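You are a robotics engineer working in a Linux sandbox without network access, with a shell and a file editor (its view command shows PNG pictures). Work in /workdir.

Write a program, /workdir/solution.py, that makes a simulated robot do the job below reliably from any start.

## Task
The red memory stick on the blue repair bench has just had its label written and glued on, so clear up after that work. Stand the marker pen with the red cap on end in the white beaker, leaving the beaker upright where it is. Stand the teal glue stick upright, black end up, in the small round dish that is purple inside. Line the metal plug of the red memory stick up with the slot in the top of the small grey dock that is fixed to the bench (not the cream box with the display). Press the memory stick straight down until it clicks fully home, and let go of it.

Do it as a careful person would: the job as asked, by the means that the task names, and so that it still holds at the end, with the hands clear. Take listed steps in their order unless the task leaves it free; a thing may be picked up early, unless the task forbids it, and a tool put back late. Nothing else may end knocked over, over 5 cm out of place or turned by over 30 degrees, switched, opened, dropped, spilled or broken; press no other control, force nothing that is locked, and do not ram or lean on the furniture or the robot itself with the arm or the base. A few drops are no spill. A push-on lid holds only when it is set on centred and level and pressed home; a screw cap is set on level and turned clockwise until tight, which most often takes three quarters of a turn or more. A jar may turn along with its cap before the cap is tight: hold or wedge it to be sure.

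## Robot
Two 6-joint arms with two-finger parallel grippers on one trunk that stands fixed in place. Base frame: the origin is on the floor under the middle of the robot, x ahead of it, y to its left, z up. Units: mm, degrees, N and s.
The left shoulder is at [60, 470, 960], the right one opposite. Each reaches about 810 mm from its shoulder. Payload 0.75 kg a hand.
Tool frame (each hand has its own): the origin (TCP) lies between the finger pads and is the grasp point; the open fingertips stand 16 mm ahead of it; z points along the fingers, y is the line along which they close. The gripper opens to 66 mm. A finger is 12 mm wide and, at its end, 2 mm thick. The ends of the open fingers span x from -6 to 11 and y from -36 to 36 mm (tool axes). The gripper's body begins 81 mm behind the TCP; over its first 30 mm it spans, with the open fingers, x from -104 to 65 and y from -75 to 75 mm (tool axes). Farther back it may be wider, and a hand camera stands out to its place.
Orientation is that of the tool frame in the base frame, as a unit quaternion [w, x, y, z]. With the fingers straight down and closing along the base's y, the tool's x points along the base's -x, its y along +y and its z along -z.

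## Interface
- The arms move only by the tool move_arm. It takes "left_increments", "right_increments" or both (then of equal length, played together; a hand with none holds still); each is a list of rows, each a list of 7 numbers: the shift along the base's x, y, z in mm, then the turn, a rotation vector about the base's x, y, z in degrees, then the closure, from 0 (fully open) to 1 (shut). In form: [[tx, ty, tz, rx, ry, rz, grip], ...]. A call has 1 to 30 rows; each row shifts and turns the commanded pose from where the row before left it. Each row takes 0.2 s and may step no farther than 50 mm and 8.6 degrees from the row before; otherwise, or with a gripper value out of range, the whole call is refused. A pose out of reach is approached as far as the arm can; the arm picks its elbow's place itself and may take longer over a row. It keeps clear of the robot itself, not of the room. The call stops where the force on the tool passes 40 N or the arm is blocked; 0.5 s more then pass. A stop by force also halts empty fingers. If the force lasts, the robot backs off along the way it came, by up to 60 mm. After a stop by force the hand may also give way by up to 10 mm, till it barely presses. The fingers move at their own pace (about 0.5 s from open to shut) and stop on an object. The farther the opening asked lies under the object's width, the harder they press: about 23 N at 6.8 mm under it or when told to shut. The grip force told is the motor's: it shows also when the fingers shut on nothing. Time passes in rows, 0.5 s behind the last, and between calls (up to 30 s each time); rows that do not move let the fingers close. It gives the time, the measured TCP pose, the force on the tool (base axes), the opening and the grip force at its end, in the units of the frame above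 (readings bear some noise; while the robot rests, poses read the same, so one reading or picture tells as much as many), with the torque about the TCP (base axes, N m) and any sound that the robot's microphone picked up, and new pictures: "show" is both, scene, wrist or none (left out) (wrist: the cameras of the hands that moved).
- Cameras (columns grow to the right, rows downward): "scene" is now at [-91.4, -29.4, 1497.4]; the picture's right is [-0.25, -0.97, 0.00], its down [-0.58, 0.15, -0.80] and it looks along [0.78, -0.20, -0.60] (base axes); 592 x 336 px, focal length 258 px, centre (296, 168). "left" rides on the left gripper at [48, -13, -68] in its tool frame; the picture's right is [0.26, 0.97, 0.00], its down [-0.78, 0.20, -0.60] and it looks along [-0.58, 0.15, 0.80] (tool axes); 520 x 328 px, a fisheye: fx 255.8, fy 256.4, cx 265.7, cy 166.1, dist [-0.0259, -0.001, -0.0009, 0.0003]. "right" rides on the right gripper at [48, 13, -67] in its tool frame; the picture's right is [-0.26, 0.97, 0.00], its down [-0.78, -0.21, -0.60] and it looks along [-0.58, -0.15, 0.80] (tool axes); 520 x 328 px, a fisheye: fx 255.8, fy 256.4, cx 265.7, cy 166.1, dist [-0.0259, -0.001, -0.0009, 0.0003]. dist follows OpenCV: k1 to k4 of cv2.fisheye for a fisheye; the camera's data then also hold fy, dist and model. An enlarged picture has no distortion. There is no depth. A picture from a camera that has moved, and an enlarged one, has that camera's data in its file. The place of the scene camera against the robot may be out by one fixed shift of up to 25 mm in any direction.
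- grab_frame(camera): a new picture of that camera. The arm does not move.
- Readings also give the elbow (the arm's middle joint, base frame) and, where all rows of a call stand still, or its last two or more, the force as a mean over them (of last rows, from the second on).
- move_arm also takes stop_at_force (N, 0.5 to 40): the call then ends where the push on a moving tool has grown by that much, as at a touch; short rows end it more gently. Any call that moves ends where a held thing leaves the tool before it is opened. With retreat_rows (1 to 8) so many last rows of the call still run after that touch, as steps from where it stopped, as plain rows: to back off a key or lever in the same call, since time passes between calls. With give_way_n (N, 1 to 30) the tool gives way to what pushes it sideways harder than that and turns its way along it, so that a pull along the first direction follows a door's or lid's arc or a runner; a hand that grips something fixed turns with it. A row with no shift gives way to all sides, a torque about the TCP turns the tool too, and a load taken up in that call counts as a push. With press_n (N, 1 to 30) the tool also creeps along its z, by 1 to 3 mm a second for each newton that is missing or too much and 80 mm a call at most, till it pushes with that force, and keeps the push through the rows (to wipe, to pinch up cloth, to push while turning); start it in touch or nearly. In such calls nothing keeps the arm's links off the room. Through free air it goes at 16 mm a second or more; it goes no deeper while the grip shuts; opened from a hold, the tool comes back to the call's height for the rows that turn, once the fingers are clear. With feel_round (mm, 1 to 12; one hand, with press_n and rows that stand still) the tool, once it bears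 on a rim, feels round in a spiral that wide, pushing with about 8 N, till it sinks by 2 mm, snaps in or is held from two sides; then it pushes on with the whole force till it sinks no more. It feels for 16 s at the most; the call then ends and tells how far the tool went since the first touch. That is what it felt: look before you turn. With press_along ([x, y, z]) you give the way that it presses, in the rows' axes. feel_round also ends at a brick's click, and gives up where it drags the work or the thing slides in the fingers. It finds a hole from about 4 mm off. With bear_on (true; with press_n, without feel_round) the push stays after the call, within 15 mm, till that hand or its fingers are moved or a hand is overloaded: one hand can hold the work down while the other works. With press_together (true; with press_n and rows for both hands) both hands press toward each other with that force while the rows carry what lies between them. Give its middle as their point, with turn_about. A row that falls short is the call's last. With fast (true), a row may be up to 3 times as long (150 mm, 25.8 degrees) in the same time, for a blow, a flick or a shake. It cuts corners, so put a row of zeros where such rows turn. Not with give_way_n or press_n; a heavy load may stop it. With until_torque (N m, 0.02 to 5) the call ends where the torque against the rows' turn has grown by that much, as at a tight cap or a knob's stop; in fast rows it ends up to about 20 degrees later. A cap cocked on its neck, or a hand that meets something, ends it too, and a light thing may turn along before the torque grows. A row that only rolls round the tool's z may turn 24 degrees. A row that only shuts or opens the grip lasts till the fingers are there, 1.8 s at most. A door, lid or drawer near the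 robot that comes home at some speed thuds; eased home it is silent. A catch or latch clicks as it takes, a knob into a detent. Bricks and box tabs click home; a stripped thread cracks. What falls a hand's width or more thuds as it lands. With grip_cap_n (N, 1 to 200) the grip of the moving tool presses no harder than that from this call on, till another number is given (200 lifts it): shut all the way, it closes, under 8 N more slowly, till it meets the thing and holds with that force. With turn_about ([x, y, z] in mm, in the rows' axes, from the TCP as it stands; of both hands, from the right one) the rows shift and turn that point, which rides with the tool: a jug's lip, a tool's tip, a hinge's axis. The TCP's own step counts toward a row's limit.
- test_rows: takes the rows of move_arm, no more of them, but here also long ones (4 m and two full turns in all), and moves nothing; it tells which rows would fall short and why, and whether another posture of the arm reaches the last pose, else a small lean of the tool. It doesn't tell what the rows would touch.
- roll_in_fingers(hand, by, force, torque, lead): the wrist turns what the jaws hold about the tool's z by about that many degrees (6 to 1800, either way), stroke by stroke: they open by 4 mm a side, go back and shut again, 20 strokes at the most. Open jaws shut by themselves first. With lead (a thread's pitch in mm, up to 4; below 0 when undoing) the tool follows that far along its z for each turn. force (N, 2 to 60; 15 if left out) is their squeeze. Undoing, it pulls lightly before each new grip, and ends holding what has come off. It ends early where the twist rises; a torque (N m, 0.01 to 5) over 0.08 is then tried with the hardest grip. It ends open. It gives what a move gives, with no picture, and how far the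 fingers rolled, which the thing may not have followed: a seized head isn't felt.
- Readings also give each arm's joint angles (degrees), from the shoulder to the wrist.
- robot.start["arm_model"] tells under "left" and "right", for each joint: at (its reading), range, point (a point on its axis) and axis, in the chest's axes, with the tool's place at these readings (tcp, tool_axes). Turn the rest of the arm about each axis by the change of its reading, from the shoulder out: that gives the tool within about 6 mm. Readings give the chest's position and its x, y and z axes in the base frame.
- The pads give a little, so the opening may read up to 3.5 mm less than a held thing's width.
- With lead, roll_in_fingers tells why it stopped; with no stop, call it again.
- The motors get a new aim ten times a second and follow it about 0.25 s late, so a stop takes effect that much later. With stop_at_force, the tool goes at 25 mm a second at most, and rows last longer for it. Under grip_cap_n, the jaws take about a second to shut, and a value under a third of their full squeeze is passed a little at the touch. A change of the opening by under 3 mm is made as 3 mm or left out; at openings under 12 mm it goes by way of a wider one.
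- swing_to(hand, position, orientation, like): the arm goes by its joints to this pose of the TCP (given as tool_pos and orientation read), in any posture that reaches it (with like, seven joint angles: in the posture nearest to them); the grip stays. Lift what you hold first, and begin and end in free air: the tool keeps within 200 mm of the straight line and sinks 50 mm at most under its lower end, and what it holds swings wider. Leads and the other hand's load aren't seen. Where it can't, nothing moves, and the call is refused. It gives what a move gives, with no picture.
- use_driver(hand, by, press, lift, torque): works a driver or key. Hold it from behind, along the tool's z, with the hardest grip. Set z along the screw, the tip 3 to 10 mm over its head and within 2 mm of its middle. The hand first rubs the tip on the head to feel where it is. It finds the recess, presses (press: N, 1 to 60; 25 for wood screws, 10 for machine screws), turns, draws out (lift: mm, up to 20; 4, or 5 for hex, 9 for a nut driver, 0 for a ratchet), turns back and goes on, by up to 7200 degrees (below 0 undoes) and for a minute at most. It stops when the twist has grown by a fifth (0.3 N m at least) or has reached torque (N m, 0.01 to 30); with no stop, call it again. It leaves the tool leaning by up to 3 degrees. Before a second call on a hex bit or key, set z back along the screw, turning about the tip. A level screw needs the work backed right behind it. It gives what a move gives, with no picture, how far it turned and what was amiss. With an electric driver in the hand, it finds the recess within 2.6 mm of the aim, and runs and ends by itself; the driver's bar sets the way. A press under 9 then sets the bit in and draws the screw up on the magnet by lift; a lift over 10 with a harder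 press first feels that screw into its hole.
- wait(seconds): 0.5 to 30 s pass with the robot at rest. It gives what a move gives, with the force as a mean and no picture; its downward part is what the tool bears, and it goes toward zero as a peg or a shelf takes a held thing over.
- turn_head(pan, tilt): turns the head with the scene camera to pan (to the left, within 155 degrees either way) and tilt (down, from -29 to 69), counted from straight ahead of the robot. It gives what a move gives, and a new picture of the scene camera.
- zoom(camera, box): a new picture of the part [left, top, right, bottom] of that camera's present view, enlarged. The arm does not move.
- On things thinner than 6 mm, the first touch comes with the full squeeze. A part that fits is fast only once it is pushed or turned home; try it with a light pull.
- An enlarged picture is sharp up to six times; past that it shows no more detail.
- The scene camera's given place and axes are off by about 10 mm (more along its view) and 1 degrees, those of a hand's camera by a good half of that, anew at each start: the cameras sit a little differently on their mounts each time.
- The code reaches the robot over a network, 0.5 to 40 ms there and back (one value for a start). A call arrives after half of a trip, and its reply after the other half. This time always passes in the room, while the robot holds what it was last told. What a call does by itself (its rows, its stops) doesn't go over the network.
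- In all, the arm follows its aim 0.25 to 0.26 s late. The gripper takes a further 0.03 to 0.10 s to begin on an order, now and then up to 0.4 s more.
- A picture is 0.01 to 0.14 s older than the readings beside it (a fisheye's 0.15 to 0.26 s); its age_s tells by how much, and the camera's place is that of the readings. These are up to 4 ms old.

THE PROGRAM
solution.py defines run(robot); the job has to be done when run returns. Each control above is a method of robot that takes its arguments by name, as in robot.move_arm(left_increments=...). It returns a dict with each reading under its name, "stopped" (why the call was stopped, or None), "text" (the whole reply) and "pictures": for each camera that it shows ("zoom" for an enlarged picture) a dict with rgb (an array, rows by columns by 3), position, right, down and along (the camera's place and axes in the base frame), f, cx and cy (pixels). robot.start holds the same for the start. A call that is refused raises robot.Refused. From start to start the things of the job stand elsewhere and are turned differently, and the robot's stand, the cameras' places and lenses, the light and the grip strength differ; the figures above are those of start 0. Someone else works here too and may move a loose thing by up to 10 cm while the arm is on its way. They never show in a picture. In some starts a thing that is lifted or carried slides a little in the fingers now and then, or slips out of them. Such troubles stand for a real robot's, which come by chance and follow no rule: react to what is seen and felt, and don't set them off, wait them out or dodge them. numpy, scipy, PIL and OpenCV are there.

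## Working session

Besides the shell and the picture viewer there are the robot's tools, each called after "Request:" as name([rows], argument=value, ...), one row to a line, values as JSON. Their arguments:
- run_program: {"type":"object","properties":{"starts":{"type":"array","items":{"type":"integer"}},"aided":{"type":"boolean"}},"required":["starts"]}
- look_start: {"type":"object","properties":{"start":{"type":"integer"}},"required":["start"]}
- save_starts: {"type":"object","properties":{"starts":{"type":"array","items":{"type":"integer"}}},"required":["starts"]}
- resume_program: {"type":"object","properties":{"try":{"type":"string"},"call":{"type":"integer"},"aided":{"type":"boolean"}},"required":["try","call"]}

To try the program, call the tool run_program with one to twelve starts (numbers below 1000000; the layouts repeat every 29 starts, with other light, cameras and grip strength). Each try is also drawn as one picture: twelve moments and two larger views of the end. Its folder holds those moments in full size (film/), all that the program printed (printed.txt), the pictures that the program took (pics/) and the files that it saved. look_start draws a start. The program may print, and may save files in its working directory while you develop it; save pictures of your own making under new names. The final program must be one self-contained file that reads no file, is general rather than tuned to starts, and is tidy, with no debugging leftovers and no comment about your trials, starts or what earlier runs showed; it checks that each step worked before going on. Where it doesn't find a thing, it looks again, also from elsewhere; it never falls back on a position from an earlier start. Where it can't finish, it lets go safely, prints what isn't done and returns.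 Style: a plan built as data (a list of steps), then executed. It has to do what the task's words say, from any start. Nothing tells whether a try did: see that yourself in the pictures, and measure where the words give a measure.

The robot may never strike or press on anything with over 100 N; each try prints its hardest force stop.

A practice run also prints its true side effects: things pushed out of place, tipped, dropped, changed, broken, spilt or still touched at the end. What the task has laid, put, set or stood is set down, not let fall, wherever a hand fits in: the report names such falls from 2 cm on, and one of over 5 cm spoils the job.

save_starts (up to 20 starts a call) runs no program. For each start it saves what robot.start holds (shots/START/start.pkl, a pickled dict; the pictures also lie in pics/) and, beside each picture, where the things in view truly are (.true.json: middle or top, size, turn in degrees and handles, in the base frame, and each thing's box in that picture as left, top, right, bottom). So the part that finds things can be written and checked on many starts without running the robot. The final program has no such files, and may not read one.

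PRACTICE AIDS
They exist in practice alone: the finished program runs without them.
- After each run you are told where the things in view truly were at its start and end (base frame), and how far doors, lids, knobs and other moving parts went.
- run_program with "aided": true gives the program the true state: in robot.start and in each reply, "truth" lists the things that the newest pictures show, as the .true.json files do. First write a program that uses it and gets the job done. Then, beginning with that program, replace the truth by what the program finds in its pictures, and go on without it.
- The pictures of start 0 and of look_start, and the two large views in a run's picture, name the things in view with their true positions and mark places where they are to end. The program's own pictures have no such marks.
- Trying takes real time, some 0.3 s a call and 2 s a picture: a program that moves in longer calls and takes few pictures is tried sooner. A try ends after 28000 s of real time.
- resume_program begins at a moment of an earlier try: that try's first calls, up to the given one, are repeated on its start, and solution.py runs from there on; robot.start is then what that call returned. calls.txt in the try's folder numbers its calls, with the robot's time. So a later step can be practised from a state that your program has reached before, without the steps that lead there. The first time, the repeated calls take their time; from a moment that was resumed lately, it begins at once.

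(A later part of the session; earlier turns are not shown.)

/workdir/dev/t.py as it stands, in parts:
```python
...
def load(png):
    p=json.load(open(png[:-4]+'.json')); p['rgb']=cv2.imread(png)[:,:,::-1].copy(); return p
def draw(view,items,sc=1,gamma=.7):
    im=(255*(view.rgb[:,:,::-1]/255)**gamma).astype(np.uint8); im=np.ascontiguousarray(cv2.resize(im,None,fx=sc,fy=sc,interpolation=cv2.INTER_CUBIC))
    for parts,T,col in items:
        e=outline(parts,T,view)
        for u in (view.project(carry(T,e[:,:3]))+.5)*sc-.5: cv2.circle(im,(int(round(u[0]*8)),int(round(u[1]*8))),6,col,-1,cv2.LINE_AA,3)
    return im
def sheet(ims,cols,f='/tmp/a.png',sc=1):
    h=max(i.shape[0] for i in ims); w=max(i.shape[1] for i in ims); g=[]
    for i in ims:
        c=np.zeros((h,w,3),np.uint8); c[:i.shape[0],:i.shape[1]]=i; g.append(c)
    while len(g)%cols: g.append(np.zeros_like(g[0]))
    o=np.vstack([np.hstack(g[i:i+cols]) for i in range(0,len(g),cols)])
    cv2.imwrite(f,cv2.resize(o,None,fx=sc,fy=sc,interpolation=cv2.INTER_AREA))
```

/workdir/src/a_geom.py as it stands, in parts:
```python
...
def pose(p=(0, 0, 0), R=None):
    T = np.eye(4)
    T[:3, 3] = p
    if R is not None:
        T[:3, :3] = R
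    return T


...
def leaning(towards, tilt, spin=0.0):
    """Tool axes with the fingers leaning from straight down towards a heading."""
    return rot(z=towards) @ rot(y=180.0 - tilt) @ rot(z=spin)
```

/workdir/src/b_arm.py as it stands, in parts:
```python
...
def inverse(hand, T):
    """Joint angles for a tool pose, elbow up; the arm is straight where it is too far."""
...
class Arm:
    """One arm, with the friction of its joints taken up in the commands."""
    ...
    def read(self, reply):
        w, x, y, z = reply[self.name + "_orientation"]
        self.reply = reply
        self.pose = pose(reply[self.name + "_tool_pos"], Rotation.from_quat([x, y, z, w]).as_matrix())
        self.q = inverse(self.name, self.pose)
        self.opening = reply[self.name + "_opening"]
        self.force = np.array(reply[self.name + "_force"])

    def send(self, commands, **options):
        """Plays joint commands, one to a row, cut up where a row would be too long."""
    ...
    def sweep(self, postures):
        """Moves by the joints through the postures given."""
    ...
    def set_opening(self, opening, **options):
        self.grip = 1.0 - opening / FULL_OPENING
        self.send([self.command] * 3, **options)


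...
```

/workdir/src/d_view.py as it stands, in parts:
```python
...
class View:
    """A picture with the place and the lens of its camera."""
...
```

```bash
cd /workdir && cat src/c_shape.py src/d_view.py && cat dev/mk.sh dev/t.py dev/shape.py dev/shape2.py dev/lay.py dev/plt.py; cat /tmp/c.py
```

```text
# ------------------------------------------------------------------ shapes


def block(x, y, z, chamfer=0.0):
    """Corners of a box given by its ranges, with its edges chamfered."""
    corners = np.array(list(itertools.product(x, y, z)), float)
    if not chamfer:
        return corners
    inward = -np.sign(corners - corners.mean(0)) * chamfer
    return np.vstack([corners + inward * (1 - np.eye(3)[k]) for k in range(3)])


def turned(*profile, sides=32):
    """Corners of a body of revolution about z, from (radius, height) pairs."""
    a = np.arange(sides) * 2 * np.pi / sides
    return np.vstack([np.c_[r * np.cos(a), r * np.sin(a), np.full(sides, z)] for r, z in profile])


class Part:
    """A convex piece of a thing, of one colour."""

    def __init__(self, colour, corners, creases=True):
        self.colour, self.corners = colour, corners
        hull = ConvexHull(corners)
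        self.planes = np.unique(hull.equations.round(5), axis=0)
        normals, ends, faces = hull.equations[:, :3], [], []
        for f, (triangle, neighbours) in enumerate(zip(hull.simplices, hull.neighbors)):
            for k, g in enumerate(neighbours):
                if g > f and normals[f] @ normals[g] < 0.9999:
                    ends.append(np.delete(triangle, k))
                    faces.append(normals[[f, g]])
        self.ends, self.faces = np.array(ends), np.array(faces)
        self.sharp = creases & ((self.faces[:, 0] * self.faces[:, 1]).sum(1) < 0.85)

    def depth(self, points):
        """Distance of points from the part, never too large; negative inside."""
        return (points @ self.planes[:, :3].T + self.planes[:, 3]).max(-1)

    def hides(self, points, eye, margin=-0.15):
        start = points @ self.planes[:, :3].T + self.planes[:, 3] - margin
        rate = (eye - points) @ self.planes[:, :3].T + 1e-9
        crossing = -start / rate
        return np.where(rate < 0, crossing, 0).max(1).clip(0) < np.where(rate > 0, crossing, 1).min(1)

    def edges(self, eye, spacing):
        """Points on the outline and the creases as seen from the eye: end corners and share."""
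        a, b = self.corners[self.ends[:, 0]], self.corners[self.ends[:, 1]]
        front = np.einsum("efk,ek->ef", self.faces, eye - a) > 0
        seen = (front[:, 0] != front[:, 1]) | (self.sharp & front[:, 0])
        length = np.linalg.norm(np.cross(b - a, unit(eye - a)), axis=1)
        count = np.maximum(1, np.round(length / spacing)).astype(int) * (seen & (length > 0.3 * spacing))
        share = np.concatenate([(np.arange(n) + 0.5) / max(n, 1) for n in count])
        return np.repeat(self.ends, count, axis=0), share[:, None]


# ------------------------------------------------------------------ seeing


class View:
    """A picture with the place and the lens of its camera."""

    def __init__(self, picture, camera=None):
        axes = np.c_[picture["right"], picture["down"], picture["along"]]
        self.camera = pose(picture["position"], Rotation.from_matrix(axes).as_matrix()) if camera is None else camera
        self.rgb = np.asarray(picture["rgb"], np.float32)
        self.size = np.array(self.rgb.shape[1::-1])
        self.focal = np.array([picture["f"], picture.get("fy", picture["f"])])
        self.centre = np.array([picture["cx"], picture["cy"]]) - 0.5
        self.dist = picture["dist"] if picture.get("model") == "fisheye" else None
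        self.smooth = np.sqrt(cv2.GaussianBlur(self.rgb, (0, 0), 0.8) + 10)

    @property
    def eye(self):
        return self.camera[:3, 3]

    def bent(self, theta):
        return theta * np.polyval([*self.dist[::-1], 1], theta ** 2)

    def project(self, points):
        c = (np.asarray(points) - self.eye) @ self.camera[:3, :3]
        if self.dist is None:
            return self.centre + self.focal * c[..., :2] / np.maximum(c[..., 2:], 1e-3)
        r = np.linalg.norm(c[..., :2], axis=-1, keepdims=True) + 1e-9
        return self.centre + self.focal * c[..., :2] / r * self.bent(np.arctan2(r, c[..., 2:]))

    def ray(self, pixels):
        xy = (np.asarray(pixels, float) - self.centre) / self.focal
        r = np.linalg.norm(xy, axis=-1, keepdims=True) + 1e-9
        theta = np.arctan(r)
        if self.dist is not None:
            for _ in range(6):
                theta = theta + r - self.bent(theta)
        return np.concatenate([xy / r * np.sin(theta), np.cos(theta)], -1) @ self.camera[:3, :3].T

    def inside(self, pixels, margin=0):
        return ((pixels >= margin) & (pixels <= self.size - 1 - margin)).all(-1)

    def pixel_size(self, point):
        return np.linalg.norm(point - self.eye) / self.focal[0]

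    def steps(self, pixels, normals, reach):
        """Strength of the colour step at each pixel along short lines across an edge."""
        along = np.arange(-reach - 1, reach + 2)[None, :, None, None] * normals[:, None, None]
        aside = np.array([-1.5, 0, 1.5])[None, None, :, None] * (normals[:, None, None, ::-1] * [1, -1])
        at = (pixels[:, None, None] + along + aside).astype(np.float32).reshape(len(pixels), -1, 2)
        colours = cv2.remap(self.smooth, at, None, cv2.INTER_LINEAR, borderMode=cv2.BORDER_REPLICATE)
        colours = colours.reshape(len(pixels), -1, 3, 3).mean(2)
        return np.linalg.norm(colours[:, 2:] - colours[:, :-2], axis=-1)


def outline(parts, T, view, blockers=()):
    """Points and directions of the edges of a thing that a view shows, in the thing's frame."""
    eye = carry(inv(T), view.eye)
    spacing = 5 * view.pixel_size(T[:3, 3])
    found = []
    for index, part in enumerate(parts):
        ends, share = part.edges(eye, spacing)
        a, b = part.corners[ends[:, 0]], part.corners[ends[:, 1]]
        points = a + share * (b - a)
        keep = view.inside(view.project(carry(T, points)), 3)
        for other in parts:
            if other is not part:
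                keep &= ~other.hides(points, eye)
        for other, place in blockers:
            keep &= ~other.hides(carry(inv(place) @ T, points), carry(inv(place), view.eye), 1.0)
        found.append(np.c_[points, unit(b - a), ends, share, np.full(len(share), index)][keep])
    return np.vstack(found)


def match(view, T, edges, reach):
    """For each edge point, the nearest strong colour step across the edge."""
    pixels = view.project(carry(T, edges[:, :3]))
    tangents = unit(view.project(carry(T, edges[:, :3] + 0.1 * edges[:, 3:6])) - pixels)
    normals = tangents[:, ::-1] * [1, -1]
    strength = view.steps(pixels, normals, reach)
    before, here, after = strength[:, :-2], strength[:, 1:-1], strength[:, 2:]
    offsets = np.arange(1 - reach, reach)
    merit = ((here >= before) & (here > after)) * np.tanh(here / 1.2) * np.exp(-(offsets / (0.7 * reach)) ** 2)
    best = np.arange(len(edges)), merit.argmax(1)
    fine = 0.5 * (before - after)[best] / np.minimum((before - 2 * here + after)[best], -1e-6)
    offset = offsets[best[1]] + fine.clip(-0.5, 0.5)
    weight = np.tanh(np.maximum(here[best] - 0.12, 0) / 0.5) * (merit[best] > 0)
    return pixels + offset[:, None] * normals, normals, offset, weight


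def varied(T, change):
    """A pose shifted by change[:3] and turned about its origin by change[3:]."""
    return pose(T[:3, 3] + change[:3], rot(*change[3:]) @ T[:3, :3])


def fit(parts, T, views, spread, slack=3.0, blockers=(), expected=None):
    """Refines a thing's pose on its edges. Returns the pose and how well the edges agree.

    spread holds the six deviations (mm, degrees; base axes) by which the pose may stray from
    the expected one; slack is how far in mm the edges may lie from where they are first sought.
    """
    expected = T if expected is None else expected
    agreement = 0.0
    for shrink in (1, 1, 0.7, 0.5, 0.5, 0.35, 0.25, 0.2, 0.15, 0.1):
        stray = np.r_[T[:3, 3] - expected[:3, 3], rotvec(T[:3, :3] @ expected[:3, :3].T)]
        rows, misses, good = [np.diag(1 / np.array(spread))], [-stray / spread], []
        for view in views:
            edges = outline(parts, T, view, blockers)
            if len(edges) < 12:
                continue
            reach = int(np.clip(shrink * slack / view.pixel_size(T[:3, 3]), 3, 40))
            _, normals, offset, weight = match(view, T, edges, reach)
            pixels = view.project(carry(T, edges[:, :3]))
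            slopes = np.stack([((view.project(carry(varied(T, 0.01 * e), edges[:, :3])) - pixels) * normals).sum(1)
                               for e in np.eye(6)], 1) / 0.01
            trust = np.sqrt(weight / (1 + (offset / (0.3 * reach)) ** 2)) / (0.6 * reach)
            rows.append(slopes * trust[:, None])
            misses.append(offset * trust)
            good.append(weight * np.exp(-(offset / 1.5) ** 2))
        if not good:
            return T, 0.0
        T = varied(T, np.linalg.lstsq(np.vstack(rows), np.concatenate(misses), rcond=None)[0])
        agreement = np.concatenate(good).mean()
    return T, agreement


#!/bin/bash
cat /workdir/src/*.py "$@" > /workdir/solution.py
import glob,json,pickle,sys,os,time
for f in sorted(glob.glob('/workdir/src/*.py')): exec(compile(open(f).read(),f,'exec'))
np.set_printoptions(suppress=True,precision=2,linewidth=170)
def load(png):
    p=json.load(open(png[:-4]+'.json')); p['rgb']=cv2.imread(png)[:,:,::-1].copy(); return p
def draw(view,items,sc=1,gamma=.7):
    im=(255*(view.rgb[:,:,::-1]/255)**gamma).astype(np.uint8); im=np.ascontiguousarray(cv2.resize(im,None,fx=sc,fy=sc,interpolation=cv2.INTER_CUBIC))
    for parts,T,col in items:
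        e=outline(parts,T,view)
        for u in (view.project(carry(T,e[:,:3]))+.5)*sc-.5: cv2.circle(im,(int(round(u[0]*8)),int(round(u[1]*8))),6,col,-1,cv2.LINE_AA,3)
    return im
def sheet(ims,cols,f='/tmp/a.png',sc=1):
    h=max(i.shape[0] for i in ims); w=max(i.shape[1] for i in ims); g=[]
    for i in ims:
        c=np.zeros((h,w,3),np.uint8); c[:i.shape[0],:i.shape[1]]=i; g.append(c)
    while len(g)%cols: g.append(np.zeros_like(g[0]))
    o=np.vstack([np.hstack(g[i:i+cols]) for i in range(0,len(g),cols)])
    cv2.imwrite(f,cv2.resize(o,None,fx=sc,fy=sc,interpolation=cv2.INTER_AREA))
exec(open('/workdir/dev/t.py').read())
def shapefit(make,p0,free,views,Ts,iters=8,r0=6):
    p=dict(p0)
    for it in range(iters):
        parts=make(**p); data=[]
        for v,T in zip(views,Ts):
            e=outline(parts,T,v); reach=max(3,r0-it)
            tg,n,o,w=match(v,T,e,reach); data.append((e,tg,n,w))
        def res(x):
            q=dict(p); q.update(zip(free,x[:len(free)])); C=make(raw=True,**q); r=[]
            for k,(v,T,(e,tg,n,w)) in enumerate(zip(views,Ts,data)):
                X=np.zeros((len(e),3))
                for i,c in enumerate(C):
                    m=e[:,9]==i; a=c[e[m,6].astype(int)];b=c[e[m,7].astype(int)]; X[m]=a+e[m,8:9]*(b-a)
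                d=x[len(free)+6*k:][:6]
                r.append(((v.project(carry(varied(T,d),X))-tg)*n).sum(1)*np.sqrt(w)); r.append(d*.05)
            r.append((x[:len(free)]-[p[k] for k in free])*.3)
            return np.concatenate(r)
        s=least_squares(res,np.r_[[p[k] for k in free],np.zeros(6*len(views))],loss='soft_l1',f_scale=.7,max_nfev=8)
        p.update(zip(free,s.x[:len(free)])); Ts=[varied(T,s.x[len(free)+6*k:][:6]) for k,T in enumerate(Ts)]
    print({k:round(float(v),2) for k,v in p.items()},'rms',np.sqrt(np.mean(s.fun**2)).round(2))
    return p,Ts
def multistart(parts,T,v,n=40,d=10,spread=(30,30,10,4,4,6)):
    rng=np.random.default_rng(0); best=(None,-1)
    for i in range(n):
        r=fit(parts,varied(T,np.r_[rng.normal(0,d,2),0,0,0,0]),[v],spread,slack=5)
        if r[1]>best[1]: best=r
    for i in range(10):
        r=fit(parts,varied(best[0],rng.normal(0,1,6)*[1,1,2,1,1,1]),[v],spread,slack=2,expected=T)
        if r[1]>best[1]: best=r
    return best
def dock(L=30,W=20,H=25,c=3,a=9.5,b=5.8,t=1.5,top=30,raw=False):
    C=[block((-L,L),(-W,W),(0,H),c),block((-a,a),(-b,-b+t),(H,top)),block((-a,a),(b-t,b),(H,top)),block((-a,-a+t),(-b,b),(H,top)),block((a-t,a),(-b,b),(H,top))]
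    return C if raw else [Part('grey',c) for c in C]
def stick(w=9,t=4.5,l=31,c=1.5,a=6,b=2.3,raw=False):
    C=[block((-w,w),(-t,t),(41-l,41),c),block((-a,a),(-b,b),(0,41-l))]
    return C if raw else [Part('grey',c) for c in C]
if __name__=='__main__':
    D='/workdir/runs/009_start17/pics/'
    V=[View(load(D+f'{k:03d}_zoom.png')) for k in (15,22,29,36)]
    T0=pose([552,127,900],rot(z=45)); Ts=[]
    for v in V:
        T,g=multistart(dock(),T0,v); print(g,T[:3,3]-T0[:3,3],rotvec(T[:3,:3]@T0[:3,:3].T)); Ts.append(T)
    p,Ts=shapefit(dock,dict(L=30,W=20,H=25,c=3,a=9.5,b=5.8,t=1.5,top=30),['L','H','c','a','b','t','top'],V,Ts,r0=8)
    ims=[draw(v,[(dock(**p),T,(0,255,255))])[50:350] for v,T in zip(V,Ts)]
    for T in Ts: print(T[:3,3]-T0[:3,3],rotvec(T[:3,:3]@T0[:3,:3].T))
    V=[View(load(D+f'{k:03d}_zoom.png')) for k in (57,64,71,78)]
    R=rot(z=45)@np.array([[0,0,1],[1,0,0],[0,1,0]]); T0=pose(np.array([418,50,904.5])-20.5*R[:,2],R); Ts=[]
    for v in V:
        T,g=multistart(stick(),T0,v); print(g,T[:3,3]-T0[:3,3],rotvec(T[:3,:3]@T0[:3,:3].T)); Ts.append(T)
    p,Ts=shapefit(stick,dict(w=9,t=4.5,l=31,c=1.5,a=6,b=2.3),['w','t','l','c','a','b'],V,Ts,r0=10)
    ims+=[draw(v,[(stick(**p),T,(0,255,255))])[40:340] for v,T in zip(V,Ts)]
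    for T in Ts: print(T[:3,3]-T0[:3,3],rotvec(T[:3,:3]@T0[:3,:3].T))
    sheet(ims,3)
exec(open('/workdir/dev/shape.py').read().split("if __name__")[0])
def P(C,raw): return C if raw else [Part('grey',c) for c in C]
def pen(r=8,e=7,w=84,c0=86,rc=9,tp=131,rt=7.5,L=135,raw=False):
    return P([turned((r,0),(r,e)),turned((r,e),(r,w)),turned((rc,c0),(rc,tp),(rt,L))],raw)
def glue(rf=11,f=5,r=12.5,c0=85,rc=13.2,H=98,raw=False):
    return P([turned((rf,0),(rf,f)),turned((r,f),(r,c0)),turned((rc,c0),(rc,H))],raw)
def dish(r=35,H=12,ri=32,raw=False):
    return P([turned((r,0),(r,H)),turned((ri,H-.2),(ri,H+.05))],raw)
def beaker(r0=33,r=43,H=120,raw=False):
    return P([turned((r0,0),(r,H))],raw)
def writer(L=75,W=50,H=40,c=6,raw=False):
    return P([block((-L,L),(-W,W),(0,H),c)],raw)
def truepose(name,t):
    c=np.array(t['centre'])
    if name=='marker pen':
        R=rot(z=t['yaw'])@rot(y=90); return pose(c-67.5*R[:,2],R)
    return pose([c[0],c[1],900],rot(z=t['yaw']))
ims=[]
import inspect
for name,mk,free in (('marker pen',pen,['r','e','w','c0','rc','tp','rt']),('bed glue dauber',glue,['rf','f','r','c0','rc']),('glue dish',dish,['H','ri']),('rinsing beaker',beaker,['r0','r']),('writer',writer,['L','W','c'])):
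    V=[];Ts=[];T0s=[]
    for s in (3,12,20,23):
        o=pickle.load(open(f'runs/010_start{s}/out.pkl','rb')); tr={t['name']:t for t in o[0]['truth']}
        for e in o:
            if e['tag']==name and e['cam']!='scene' or name=='writer' and e['tag'] in('all','glue dish'):
                v=View(e['pic'])
                T0=truepose(name,tr[name]) if name!='writer' else pose(np.array(tr['memory stick dock']['centre'])*[1,1,0]+[113,-113,900],rot(z=45))
                T,g=multistart(mk(),T0,v,n=25,spread=(30,30,10,3,3,3)); print(name,s,round(g,2),T[:3,3]-T0[:3,3],rotvec(T[:3,:3]@T0[:3,:3].T))
                if g>.33: V.append(v);Ts.append(T)
    p0={k:v.default for k,v in inspect.signature(mk).parameters.items() if k!='raw'}
    p,Ts=shapefit(mk,p0,free,V,Ts,r0=9)
    ims+=[draw(v,[(mk(**p),T,(0,255,255))]) for v,T in list(zip(V,Ts))[-2:]]
sheet(ims,4,sc=.72)
import json,numpy as np
def lay(s):
    T={}
    for c in ('scene','left','right'):
        for t in json.load(open(f'/workdir/shots/{s}/pics/000_{c}.true.json'))['things']: T[t['name']]=t
    return T
if __name__=='__main__':
  for s in range(29):
    T=lay(s); d=np.array(T['memory stick dock']['centre'][:2])
    def uv(n):
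        e=np.array(T[n]['centre'][:2])-d; return '%5.0f %4.0f'%((e[0]+e[1])*.7071,(e[0]-e[1])*.7071)
    print('%2d'%s,d,'pen',uv('marker pen'),'%4.0f'%((T['marker pen']['yaw']+45+180)%360-180),'| glue',uv('bed glue dauber'),'| dish',uv('glue dish'),'| beaker',uv('rinsing beaker'))
import cv2, numpy as np
class Fig:
    def __init__(s,r,c,w=260,h=220): s.r,s.c,s.w,s.h=r,c,w,h; s.d={}
    def add(s,i,j,x,y,col): s.d.setdefault((i,j),[]).append((np.array(x),np.array(y),col))
    def save(s,f):
        im=np.full((s.r*s.h,s.c*s.w,3),255,np.uint8)
        for (i,j),L in s.d.items():
            X=np.concatenate([l[0] for l in L]);Y=np.concatenate([l[1] for l in L])
            x0,x1,y0,y1=X.min(),X.max(),Y.min(),Y.max()
            f2=lambda x,y:(int(j*s.w+10+(x-x0)/(x1-x0+1e-9)*(s.w-20)),int(i*s.h+s.h-20-(y-y0)/(y1-y0+1e-9)*(s.h-35)))
            if x0<0<x1: cv2.line(im,f2(0,y0),f2(0,y1),(200,200,200))
            if y0<0<y1: cv2.line(im,f2(x0,0),f2(x1,0),(200,200,200))
            for x,y,c in L:
                for a,b in zip(x,y): cv2.circle(im,f2(a,b),2,c,-1)
            cv2.putText(im,'x %.1f..%.1f y %.2f..%.2f'%(x0,x1,y0,y1),(j*s.w+5,i*s.h+s.h-4),0,.4,(0,0,0))
        cv2.imwrite(f,im)
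exec(open('/workdir/dev/t.py').read())
from dev.plt import Fig
def bench(rgb):
    l=np.log(cv2.blur(rgb.astype(np.float32),(5,5))+4); a=l[...,0]-l[...,1]; b=l[...,2]-l[...,1]
    m=(a<-.12)&(a>-.75)&(b>-.15)&(b<.35)&(l[...,1]>3.5)
    return np.median(l[m],0),m.mean()
for s in range(0,29,2):
    d=pickle.load(open(f'shots/{s}/start.pkl','rb'))['pictures']
    l,f=bench(d['scene']['rgb']); print(s,np.exp(l).round(),(l-l[1]).round(2),end=' | ')
print()
ims=[]
for s in (3,12,20,22,23,26):
    o=pickle.load(open(f'runs/010_start{s}/out.pkl','rb'))
    print(s,[ (e['cam'][0],*(lambda l:(int(np.exp(l[1])),round(float(l[0]-l[1]),2),round(float(l[2]-l[1]),2)))(bench(e['pic']['rgb'])[0])) for e in o[:1]+o[4:]])
    if s in (20,22,23):
      for e in (o[0],o[5]):
        rgb=e['pic']['rgb']; l=np.log(cv2.GaussianBlur(rgb.astype(np.float32),(0,0),1)+4)-bench(rgb)[0]
        a=l[...,0]-l[...,1]; b=l[...,2]-l[...,1]; L=l[...,1]
        def cm(x,lo,hi): return cv2.applyColorMap(np.clip((x-lo)/(hi-lo)*255,0,255).astype(np.uint8),cv2.COLORMAP_TURBO)
        ims+=[cv2.resize(i,(440,int(440*i.shape[0]/i.shape[1])))[:330] for i in (cm(a,-.8,.8),cm(b,-.4,.4),cm(L,-1.5,1.5))]
sheet(ims[:18],6,sc=.67)
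```

```bash
cd /workdir && cat > /tmp/v.py <<'E'
exec(open('/workdir/dev/t.py').read())
ims=[]
for s in (3,20):
    o=pickle.load(open(f'runs/010_start{s}/out.pkl','rb'))
    print([(e['tag'],e['cam'],e['pic']['rgb'].shape[:2],round(e['pic']['f'])) for e in o])
    ims+=[e['pic']['rgb'][:,:,::-1] for e in o[:2]]
sheet(ims,2)
E
python /tmp/v.py; cat dev/e6.py
```

```text
[('all', 'scene', (336, 592), 702), ('marker pen', 'scene', (336, 592), 1474), ('rinsing beaker', 'scene', (336, 592), 1474), ('bed glue dauber', 'scene', (336, 592), 1484), ('wide bed glue dauber', 'left', (328, 520), 256), ('bed glue dauber', 'left', (520, 520), 800), ('wide glue dish', 'left', (328, 520), 256), ('glue dish', 'left', (520, 520), 1109), ('wide memory stick', 'left', (328, 520), 256), ('memory stick', 'left', (520, 520), 1211), ('wide marker pen', 'right', (328, 520), 256), ('marker pen', 'right', (520, 520), 523), ('wide marker pen', 'right', (328, 520), 256), ('marker pen', 'right', (520, 520), 548), ('wide rinsing beaker', 'right', (328, 520), 256), ('rinsing beaker', 'right', (520, 520), 621)]
[('all', 'scene', (336, 592), 701), ('marker pen', 'scene', (336, 592), 1472), ('rinsing beaker', 'scene', (336, 592), 1472), ('bed glue dauber', 'scene', (336, 592), 1482), ('wide bed glue dauber', 'left', (328, 520), 256), ('bed glue dauber', 'left', (520, 520), 813), ('wide glue dish', 'left', (328, 520), 256), ('glue dish', 'left', (520, 520), 1124), ('wide memory stick', 'left', (328, 520), 256), ('memory stick', 'left', (520, 520), 1221), ('wide marker pen', 'right', (328, 520), 256), ('marker pen', 'right', (520, 520), 525), ('wide marker pen', 'right', (328, 520), 256), ('marker pen', 'right', (520, 520), 548), ('wide rinsing beaker', 'right', (328, 520), 256), ('rinsing beaker', 'right',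 (520, 520), 624)]
import pickle
def run(robot):
    log=open('log.txt','w'); out=[]
    def P(*a): print(*a,file=log,flush=True)
    L=Arm(robot,'left'); Rr=Arm(robot,'right')
    T={t['name']:np.array(t['centre']) for t in robot.start['truth']}
    dock=T['memory stick dock']; T['memory stick']=dock+[-134,-77,-11]
    def snap(tag,A,cam,box=None):
        r=robot.zoom(camera=cam,box=box) if box else robot.grab_frame(camera=cam)
        p=list(r['pictures'].values())[0]
        out.append(dict(tag=tag,cam=cam,pic=p,pose=A.pose,q=A.q,open=A.opening,truth=r.get('truth')))
        pickle.dump(out,open('out.pkl','wb'))
        return View(p)
    def zoomat(tag,A,cam,X,w,base):
        u=base.project(X); h=w*(.567 if cam=='scene' else 1)
        return snap(tag,A,cam,[int(max(0,u[0]-w)),int(max(0,u[1]-h)),int(min(base.size[0],u[0]+w)),int(min(base.size[1],u[1]+h))])
    L.sweep([inverse('left',pose([300,470,1160],leaning(0,0)))])
    s=View(robot.start['pictures']['scene'])
    zoomat('all',L,'scene',dock+[0,-120,20],s.focal[0]*.42,s)
    for n in ('marker pen','rinsing beaker','bed glue dauber'): zoomat(n,L,'scene',T[n],s.focal[0]*.2,s)
    def view(A,n,size,hd,tilt,spin,dist):
        R=leaning(hd,tilt,spin)
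        d=R@unit([-.3,.1*SIDE[A.name],.95]); p=T[n]-d*dist-R@[48,-13*SIDE[A.name],-68]
        G=pose(p,R); q=inverse(A.name,G)
        if joint_room(q)<0 or p[2]<960: P('skip',n,hd,tilt,q); return
        A.sweep([inverse(A.name,raised(G,60))]); A.line(G); P(n,np.round(p),np.round(q),np.round(A.pose[:3,3]-p,1),np.round(A.lag,2))
        b=snap('wide '+n,A,A.name); zoomat(n,A,A.name,T[n],256*size/dist+12,b)
        A.line(raised(G,60),30)
    L.sweep([inverse('left',pose([380,300,1150],leaning(-35,20)))])
    view(L,'bed glue dauber',55,-45,50,0,250)
    view(L,'glue dish',45,-45,45,0,300)
    view(L,'memory stick',35,-45,30,0,260)
    L.sweep([inverse('left',pose([380,300,1150],leaning(-35,20))),inverse('left',pose([300,470,1160],leaning(0,0)))])
    Rr.sweep([inverse('right',pose([380,-300,1180],leaning(35,20)))])
    view(Rr,'marker pen',75,45,35,0,220)
    view(Rr,'marker pen',75,45,35,70,230)
    view(Rr,'rinsing beaker',80,25,45,0,280)
```

View /tmp/a.png

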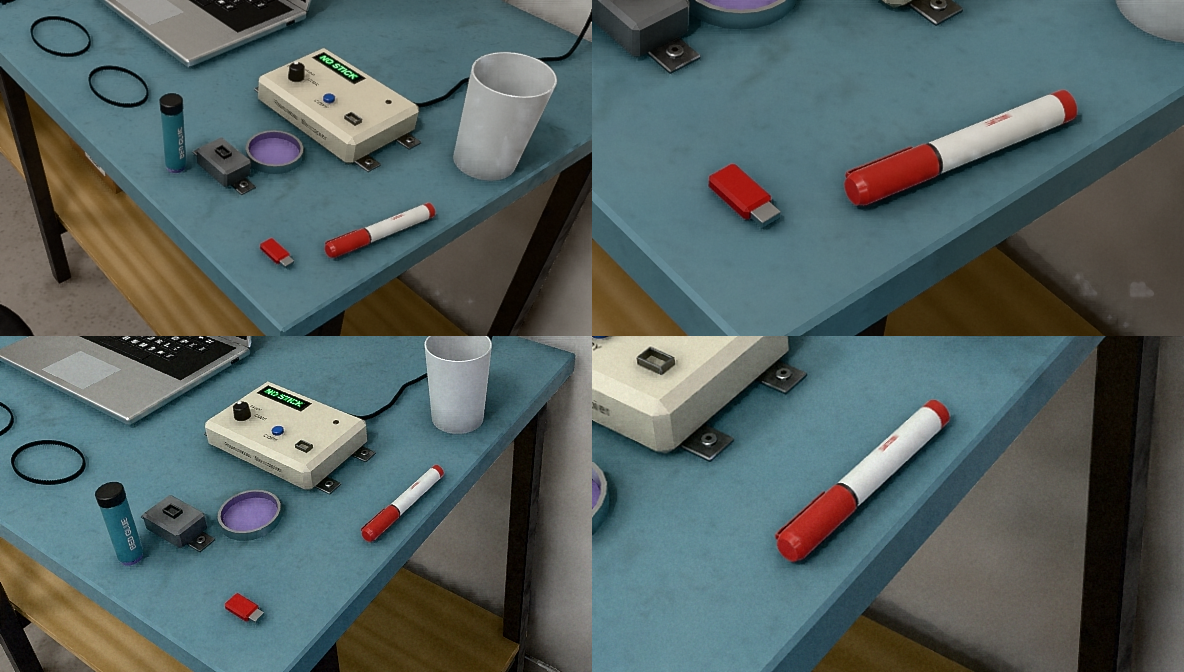

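```bash
cd /workdir && cat > /tmp/v.py <<'E'
exec(open('/workdir/dev/t.py').read())
ims=[]
for s,k in ((3,8),(20,4),(22,10),(23,8)):
    o=pickle.load(open(f'runs/010_start{s}/out.pkl','rb'))
    ims+=[draw(View(o[k]['pic']),[],1.4)]
    if s==3: print(o[8]['truth']); print({k:v for k,v in o[8]['pic'].items() if k!='rgb'})
sheet(ims,2)
E
python /tmp/v.py
```

```text
[{'name': 'marker pen', 'centre': [465.0, -57.0, 909.0], 'size': [135.0, 20.0, 18.0], 'yaw': 126.0, 'tilt': 0, 'foot_top_z': [900.0, 918.0]}, {'name': 'rinsing beaker', 'centre': [609.0, -183.0, 960.0], 'size': [88.0, 86.0, 120.0], 'yaw': -23.0, 'tilt': 0, 'foot_top_z': [900.0, 1020.0]}, {'name': 'bed glue dauber', 'centre': [549.0, 185.0, 949.0], 'size': [27.0, 26.0, 98.0], 'yaw': -42.0, 'tilt': 0, 'foot_top_z': [900.0, 998.0]}, {'name': 'glue dish', 'centre': [587.0, 69.0, 906.0], 'size': [70.0, 70.0, 12.0], 'yaw': 37.0, 'tilt': 0, 'foot_top_z': [900.0, 912.0]}, {'name': 'memory stick dock', 'centre': [552.0, 127.0, 915.0], 'size': [100.0, 40.0, 30.0], 'yaw': -135.0, 'tilt': 0, 'foot_top_z': [900.0, 930.0]}, {'name': 'memory stick', 'centre': [418.0, 50.0, 904.0], 'size': [18.0, 9.0, 41.0], 'yaw': 135.0, 'tilt': 90, 'foot_top_z': [900.0, 909.0]}, {'name': 'writer copy button', 'centre': [653.0, 9.0, 944.0], 'handles': [[653.0, 9.0, 947.0]], 'moves': 'slides', 'axis': [0.0, 0.0, -1.0], 'now': -0.0, 'shut_open': [0.0, 3.0]}, {'name': 'writer file dial', 'centre': [697.0, 53.0, 950.0], 'handles': [[697.0, 53.0, 952.0]], 'moves': 'turns', 'axis': [0.0, 0.0, -1.0], 'pivot': [697.0, 53.0, 940.0], 'now': 0.0, 'shut_open': [0.0, 120.0]}, {'name': 'first aid cabinet door', 'centre': [429.0, -642.0, 1530.0], 'handles': [[312.0, -713.0, 1484.0]], 'moves': 'turns', 'axis': [0.0, 0.0, -1.0], 'pivot': [550.0, -509.0, 1530.0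], 'now': 0.0, 'shut_open': [0.0, 105.0]}, {'name': 'timing belt', 'centre': [707.0, 297.0, 903.0], 'size': [110.0, 69.0, 6.0], 'yaw': -133.0, 'tilt': 0, 'foot_top_z': [900.0, 906.0]}]
{'position': array([ 265.6,  165.4, 1081.4]), 'right': array([ 0.53,  0.84, -0.13]), 'down': array([ 0.41, -0.11,  0.91]), 'along': array([ 0.74, -0.53, -0.4 ]), 'f': 255.8, 'cx': 265.7, 'cy': 166.1, 'fy': 256.4, 'dist': array([-0.03, -0.  , -0.  ,  0.  ]), 'model': 'fisheye', 'age_s': 0.197}
```

View /tmp/a.png

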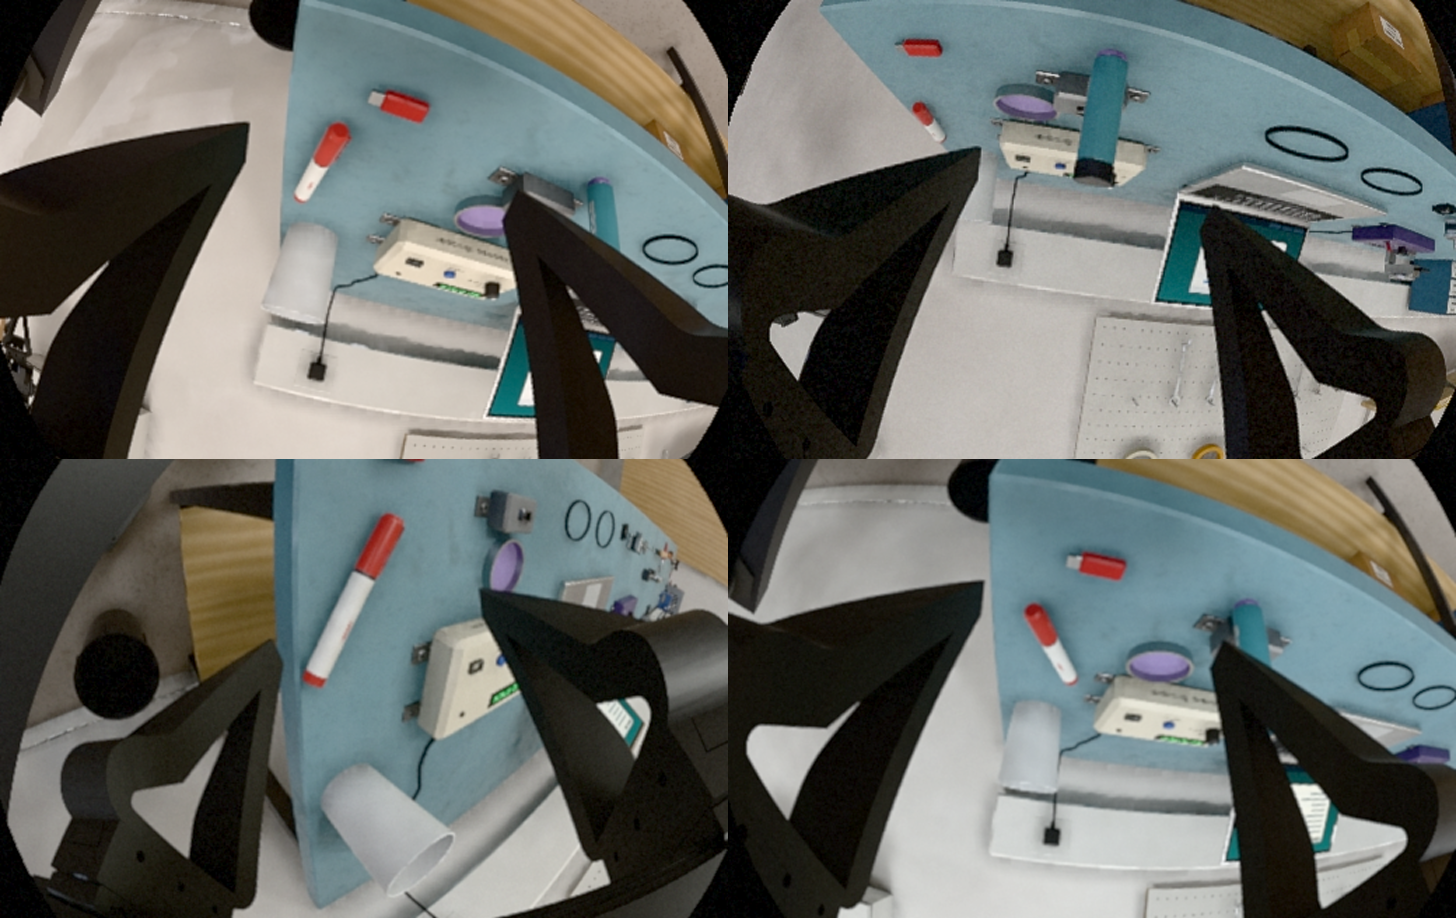

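```bash
cd /workdir && sed -i '/from dev.plt/d' /tmp/c.py && python /tmp/c.py && echo ok
```

```text
0 [ 97. 124. 125.] [-0.24  0.    0.01] | 2 [ 98. 128. 138.] [-0.27  0.    0.08] | 4 [ 90. 119. 127.] [-0.28  0.    0.07] | 6 [ 91. 124. 139.] [-0.31  0.    0.11] | 8 [ 94. 127. 138.] [-0.3   0.    0.09] | 10 [101. 129. 134.] [-0.24  0.    0.03] | 12 [ 89. 120. 123.] [-0.29  0.    0.03] | 14 [101. 134. 143.] [-0.28  0.    0.07] | 16 [ 82. 122. 138.] [-0.39  0.    0.12] | 18 [ 86. 110. 112.] [-0.25  0.    0.01] | 20 [ 89. 121. 130.] [-0.31  0.    0.06] | 22 [68. 90. 92.] [-0.27  0.    0.03] | 24 [ 73. 104. 116.] [-0.36  0.    0.11] | 26 [ 82. 109. 118.] [-0.29  0.    0.08] | 28 [ 87. 111. 113.] [-0.24  0.    0.02] | 
3 [('s', 114, -0.31, 0.06), ('l', 125, -0.24, 0.03), ('l', 122, -0.22, 0.03), ('l', 127, -0.24, 0.03), ('l', 107, -0.28, 0.03), ('l', 118, -0.25, 0.03), ('l', 111, -0.27, 0.04), ('r', 111, -0.27, 0.05), ('r', 108, -0.29, 0.05), ('r', 120, -0.26, 0.04), ('r', 113, -0.29, 0.05), ('r', 111, -0.27, 0.04), ('r', 105, -0.3, 0.05)]
12 [('s', 125, -0.31, 0.04), ('l', 124, -0.28, 0.03), ('l', 139, -0.27, 0.01), ('l', 123, -0.3, 0.02), ('l', 84, -0.45, 0.02), ('l', 122, -0.31, 0.02), ('l', 97, -0.34, 0.03), ('r', 126, -0.25, 0.02), ('r', 123, -0.27, 0.02), ('r', 126, -0.25, 0.02), ('r', 127, -0.28, 0.02), ('r', 111, -0.25, 0.01), ('r', 105, -0.29, 0.02)]
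20 [('s', 128, -0.34, 0.07), ('l', 114, -0.28, 0.06), ('l', 105, -0.28, 0.05), ('l', 106, -0.28, 0.05), ('l', 85, -0.32, 0.06), ('l', 93, -0.3, 0.06), ('l', 98, -0.33, 0.06), ('r', 111, -0.34, 0.1), ('r', 127, -0.37, 0.1), ('r', 117, -0.36, 0.1), ('r', 126, -0.38, 0.1), ('r', 117, -0.35, 0.09), ('r', 116, -0.37, 0.1)]
22 [('s', 94, -0.28, 0.03), ('l', 125, -0.28, 0.03), ('l', 110, -0.3, 0.03), ('l', 113, -0.28, 0.03), ('l', 105, -0.34, 0.04), ('r', 106, -0.28, 0.05), ('r', 98, -0.32, 0.05), ('r', 109, -0.29, 0.05), ('r', 101, -0.33, 0.06), ('r', 102, -0.29, 0.05), ('r', 93, -0.33, 0.06)]
23 [('s', 143, -0.35, 0.1), ('l', 127, -0.32, 0.09), ('l', 122, -0.33, 0.09), ('l', 128, -0.32, 0.09), ('l', 102, -0.38, 0.09), ('l', 116, -0.34, 0.09), ('l', 118, -0.37, 0.1), ('r', 123, -0.24, 0.04), ('r', 120, -0.27, 0.04), ('r', 118, -0.25, 0.04), ('r', 126, -0.27, 0.05), ('r', 107, -0.25, 0.04), ('r', 97, -0.28, 0.04)]
26 [('s', 112, -0.31, 0.09), ('l', 125, -0.32, 0.1), ('l', 109, -0.35, 0.11), ('l', 117, -0.33, 0.1), ('l', 97, -0.39, 0.12), ('l', 109, -0.35, 0.11), ('l', 104, -0.39, 0.11), ('r', 104, -0.28, 0.09), ('r', 118, -0.32, 0.1), ('r', 116, -0.29, 0.08), ('r', 104, -0.31, 0.09), ('r', 111, -0.29, 0.08), ('r', 100, -0.32, 0.09)]
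ok
```

View /tmp/a.png

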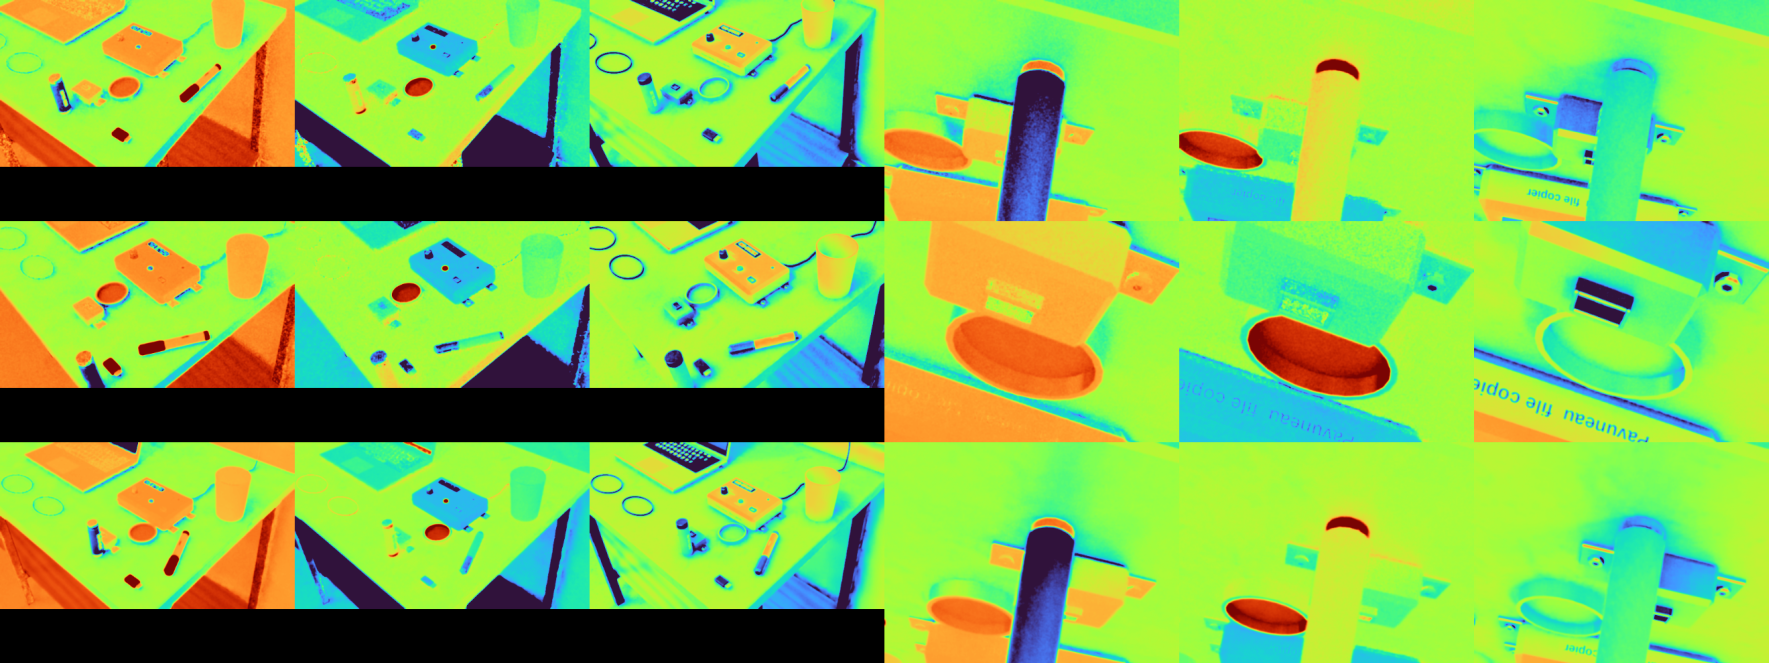

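```bash
cd /workdir && cat > dev/e7.py <<'E'
import pickle
def run(robot):
    out=[]
    L=Arm(robot,'left'); Rr=Arm(robot,'right')
    T={t['name']:np.array(t['centre']) for t in robot.start['truth']}
    dock=T['memory stick dock']
    def snap(A,zoom=False):
        r=robot.zoom(camera=A.name,box=[130,30,410,310]) if zoom else robot.grab_frame(camera=A.name)
        p=list(r['pictures'].values())[0]
        out.append(dict(cam=A.name,pic=p,pose=A.pose,q=A.q,open=A.opening,zoom=zoom))
        pickle.dump(out,open('out.pkl','wb'))
    L.sweep([inverse('left',pose([300,470,1160],leaning(0,0)))])
    for A,p,hd in ((L,dock+[-60,-40,170],-45),(Rr,dock+[-40,-200,190],20)):
        q0=A.q
        A.sweep([inverse(A.name,pose(p+[-60,0,60],leaning(hd,10))),inverse(A.name,pose(p,leaning(hd,10)))])
        for o in (66,44,20):
            A.set_opening(o); A.send([A.command]*3); snap(A)
            if o!=44: snap(A,True)
        A.sweep([inverse(A.name,pose(p+[-60,0,60],leaning(hd,10))),q0])
E
dev/mk.sh dev/e7.py
```

```text
(no output)
```

Request:
run_program(starts=[3,12,20,23], aided=true)

```text
start 3: the program ran to its end; ended at 35 s after 27 calls; force stops 0; side effects: none; picture: runs/011_start3/film.png
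truly, at the start (base frame, mm): marker pen middle [465.0, -57.0, 909.0], turned 126.0 degrees; rinsing beaker middle [609.0, -183.0, 960.0], turned -23.0 degrees; bed glue dauber middle [549.0, 185.0, 949.0], turned -42.0 degrees; glue dish middle [587.0, 69.0, 906.0], turned 37.0 degrees; memory stick dock middle [552.0, 127.0, 915.0], turned -135.0 degrees
truly, at the end (base frame, mm): marker pen middle [465.0, -57.0, 909.0], turned 126.0 degrees; rinsing beaker middle [609.0, -183.0, 960.0], turned -23.0 degrees; bed glue dauber middle [549.0, 185.0, 949.0], turned -42.0 degrees; glue dish middle [587.0, 69.0, 906.0], turned 37.0 degrees; memory stick dock middle [552.0, 127.0, 915.0], turned -135.0 degrees
truly, parts that move: writer file dial turns from 0 (shut) to 120 (open) degrees: 0 at the start, 0 to 0 on the way, 0 at the end; writer copy button slides from 0 (shut) to 3 (open) mm: -0 at the start, -0 to -0 on the way, -0 at the end; laptop power button slides from 0 (shut) to 2 (open) mm: -0 at the start, -0 to -0 on the way, -0 at the end

start 12: the program ran to its end; ended at 35 s after 27 calls; force stops 0; side effects: none; picture: runs/011_start12/film.png
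truly, at the start (base frame, mm): marker pen middle [488.0, -86.0, 909.0], turned -17.0 degrees; rinsing beaker middle [677.0, -238.0, 960.0], turned 47.0 degrees; bed glue dauber middle [515.0, 196.0, 949.0], turned -66.0 degrees; glue dish middle [616.0, 83.0, 906.0], turned -176.0 degrees; memory stick dock middle [552.0, 127.0, 915.0], turned -135.0 degrees
truly, at the end (base frame, mm): marker pen middle [488.0, -86.0, 909.0], turned -17.0 degrees; rinsing beaker middle [677.0, -238.0, 960.0], turned 47.0 degrees; bed glue dauber middle [515.0, 196.0, 949.0], turned -66.0 degrees; glue dish middle [616.0, 83.0, 906.0], turned -176.0 degrees; memory stick dock middle [552.0, 127.0, 915.0], turned -135.0 degrees
truly, parts that move: writer file dial turns from 0 (shut) to 120 (open) degrees: 0 at the start, 0 to 0 on the way, 0 at the end; writer copy button slides from 0 (shut) to 3 (open) mm: -0 at the start, -0 to -0 on the way, -0 at the end

start 20: the program ran to its end; ended at 35 s after 27 calls; force stops 0; side effects: none; picture: runs/011_start20/film.png
truly, at the start (base frame, mm): marker pen middle [529.0, -129.0, 909.0], turned 132.0 degrees; rinsing beaker middle [685.0, -231.0, 960.0], turned 123.0 degrees; bed glue dauber middle [518.0, 171.0, 949.0], turned -52.0 degrees; glue dish middle [550.0, 47.0, 906.0], turned 170.0 degrees; memory stick dock middle [552.0, 127.0, 915.0], turned -135.0 degrees; first aid cabinet door middle [429.0, -642.0, 1530.0], turned to 0.0 degrees (shut 0.0, open 105.0)
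truly, at the end (base frame, mm): marker pen middle [529.0, -129.0, 909.0], turned 132.0 degrees; rinsing beaker middle [685.0, -231.0, 960.0], turned 123.0 degrees; bed glue dauber middle [518.0, 171.0, 949.0], turned -52.0 degrees; glue dish middle [550.0, 47.0, 906.0], turned 170.0 degrees; memory stick dock middle [552.0, 127.0, 915.0], turned -135.0 degrees; first aid cabinet door middle [429.0, -642.0, 1530.0], turned to 0.0 degrees (shut 0.0, open 105.0)
truly, parts that move: first aid cabinet door turns from 0 (shut) to 105 (open) degrees: 0 at the start, 0 to 0 on the way, 0 at the end; writer file dial turns from 0 (shut) to 120 (open) degrees: 0 at the start, 0 to 0 on the way, 0 at the end; writer copy button slides from 0 (shut) to 3 (open) mm: -0 at the start, -0 to -0 on the way, -0 at the end

start 23: the program ran to its end; ended at 35 s after 27 calls; force stops 0; side effects: none; picture: runs/011_start23/film.png
truly, at the start (base frame, mm): marker pen middle [496.0, -48.0, 909.0], turned 158.0 degrees; rinsing beaker middle [641.0, -200.0, 960.0], turned -11.0 degrees; bed glue dauber middle [513.0, 137.0, 949.0], turned -40.0 degrees; glue dish middle [569.0, 33.0, 906.0], turned -67.0 degrees; memory stick dock middle [552.0, 127.0, 915.0], turned -135.0 degrees; first aid cabinet door middle [429.0, -642.0, 1530.0], turned to 0.0 degrees (shut 0.0, open 105.0)
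truly, at the end (base frame, mm): marker pen middle [496.0, -48.0, 909.0], turned 158.0 degrees; rinsing beaker middle [641.0, -200.0, 960.0], turned -11.0 degrees; bed glue dauber middle [513.0, 137.0, 949.0], turned -40.0 degrees; glue dish middle [569.0, 33.0, 906.0], turned -67.0 degrees; memory stick dock middle [552.0, 127.0, 915.0], turned -135.0 degrees; first aid cabinet door middle [429.0, -642.0, 1530.0], turned to 0.0 degrees (shut 0.0, open 105.0)
truly, parts that move: first aid cabinet door turns from 0 (shut) to 105 (open) degrees: 0 at the start, 0 to 0 on the way, 0 at the end; writer file dial turns from 0 (shut) to 120 (open) degrees: 0 at the start, 0 to 0 on the way, 0 at the end; writer copy button slides from 0 (shut) to 3 (open) mm: -0 at the start, -0 to -0 on the way, -0 at the end; laptop power button slides from 0 (shut) to 2 (open) mm: -0 at the start, -0 to -0 on the way, -0 at the end
```

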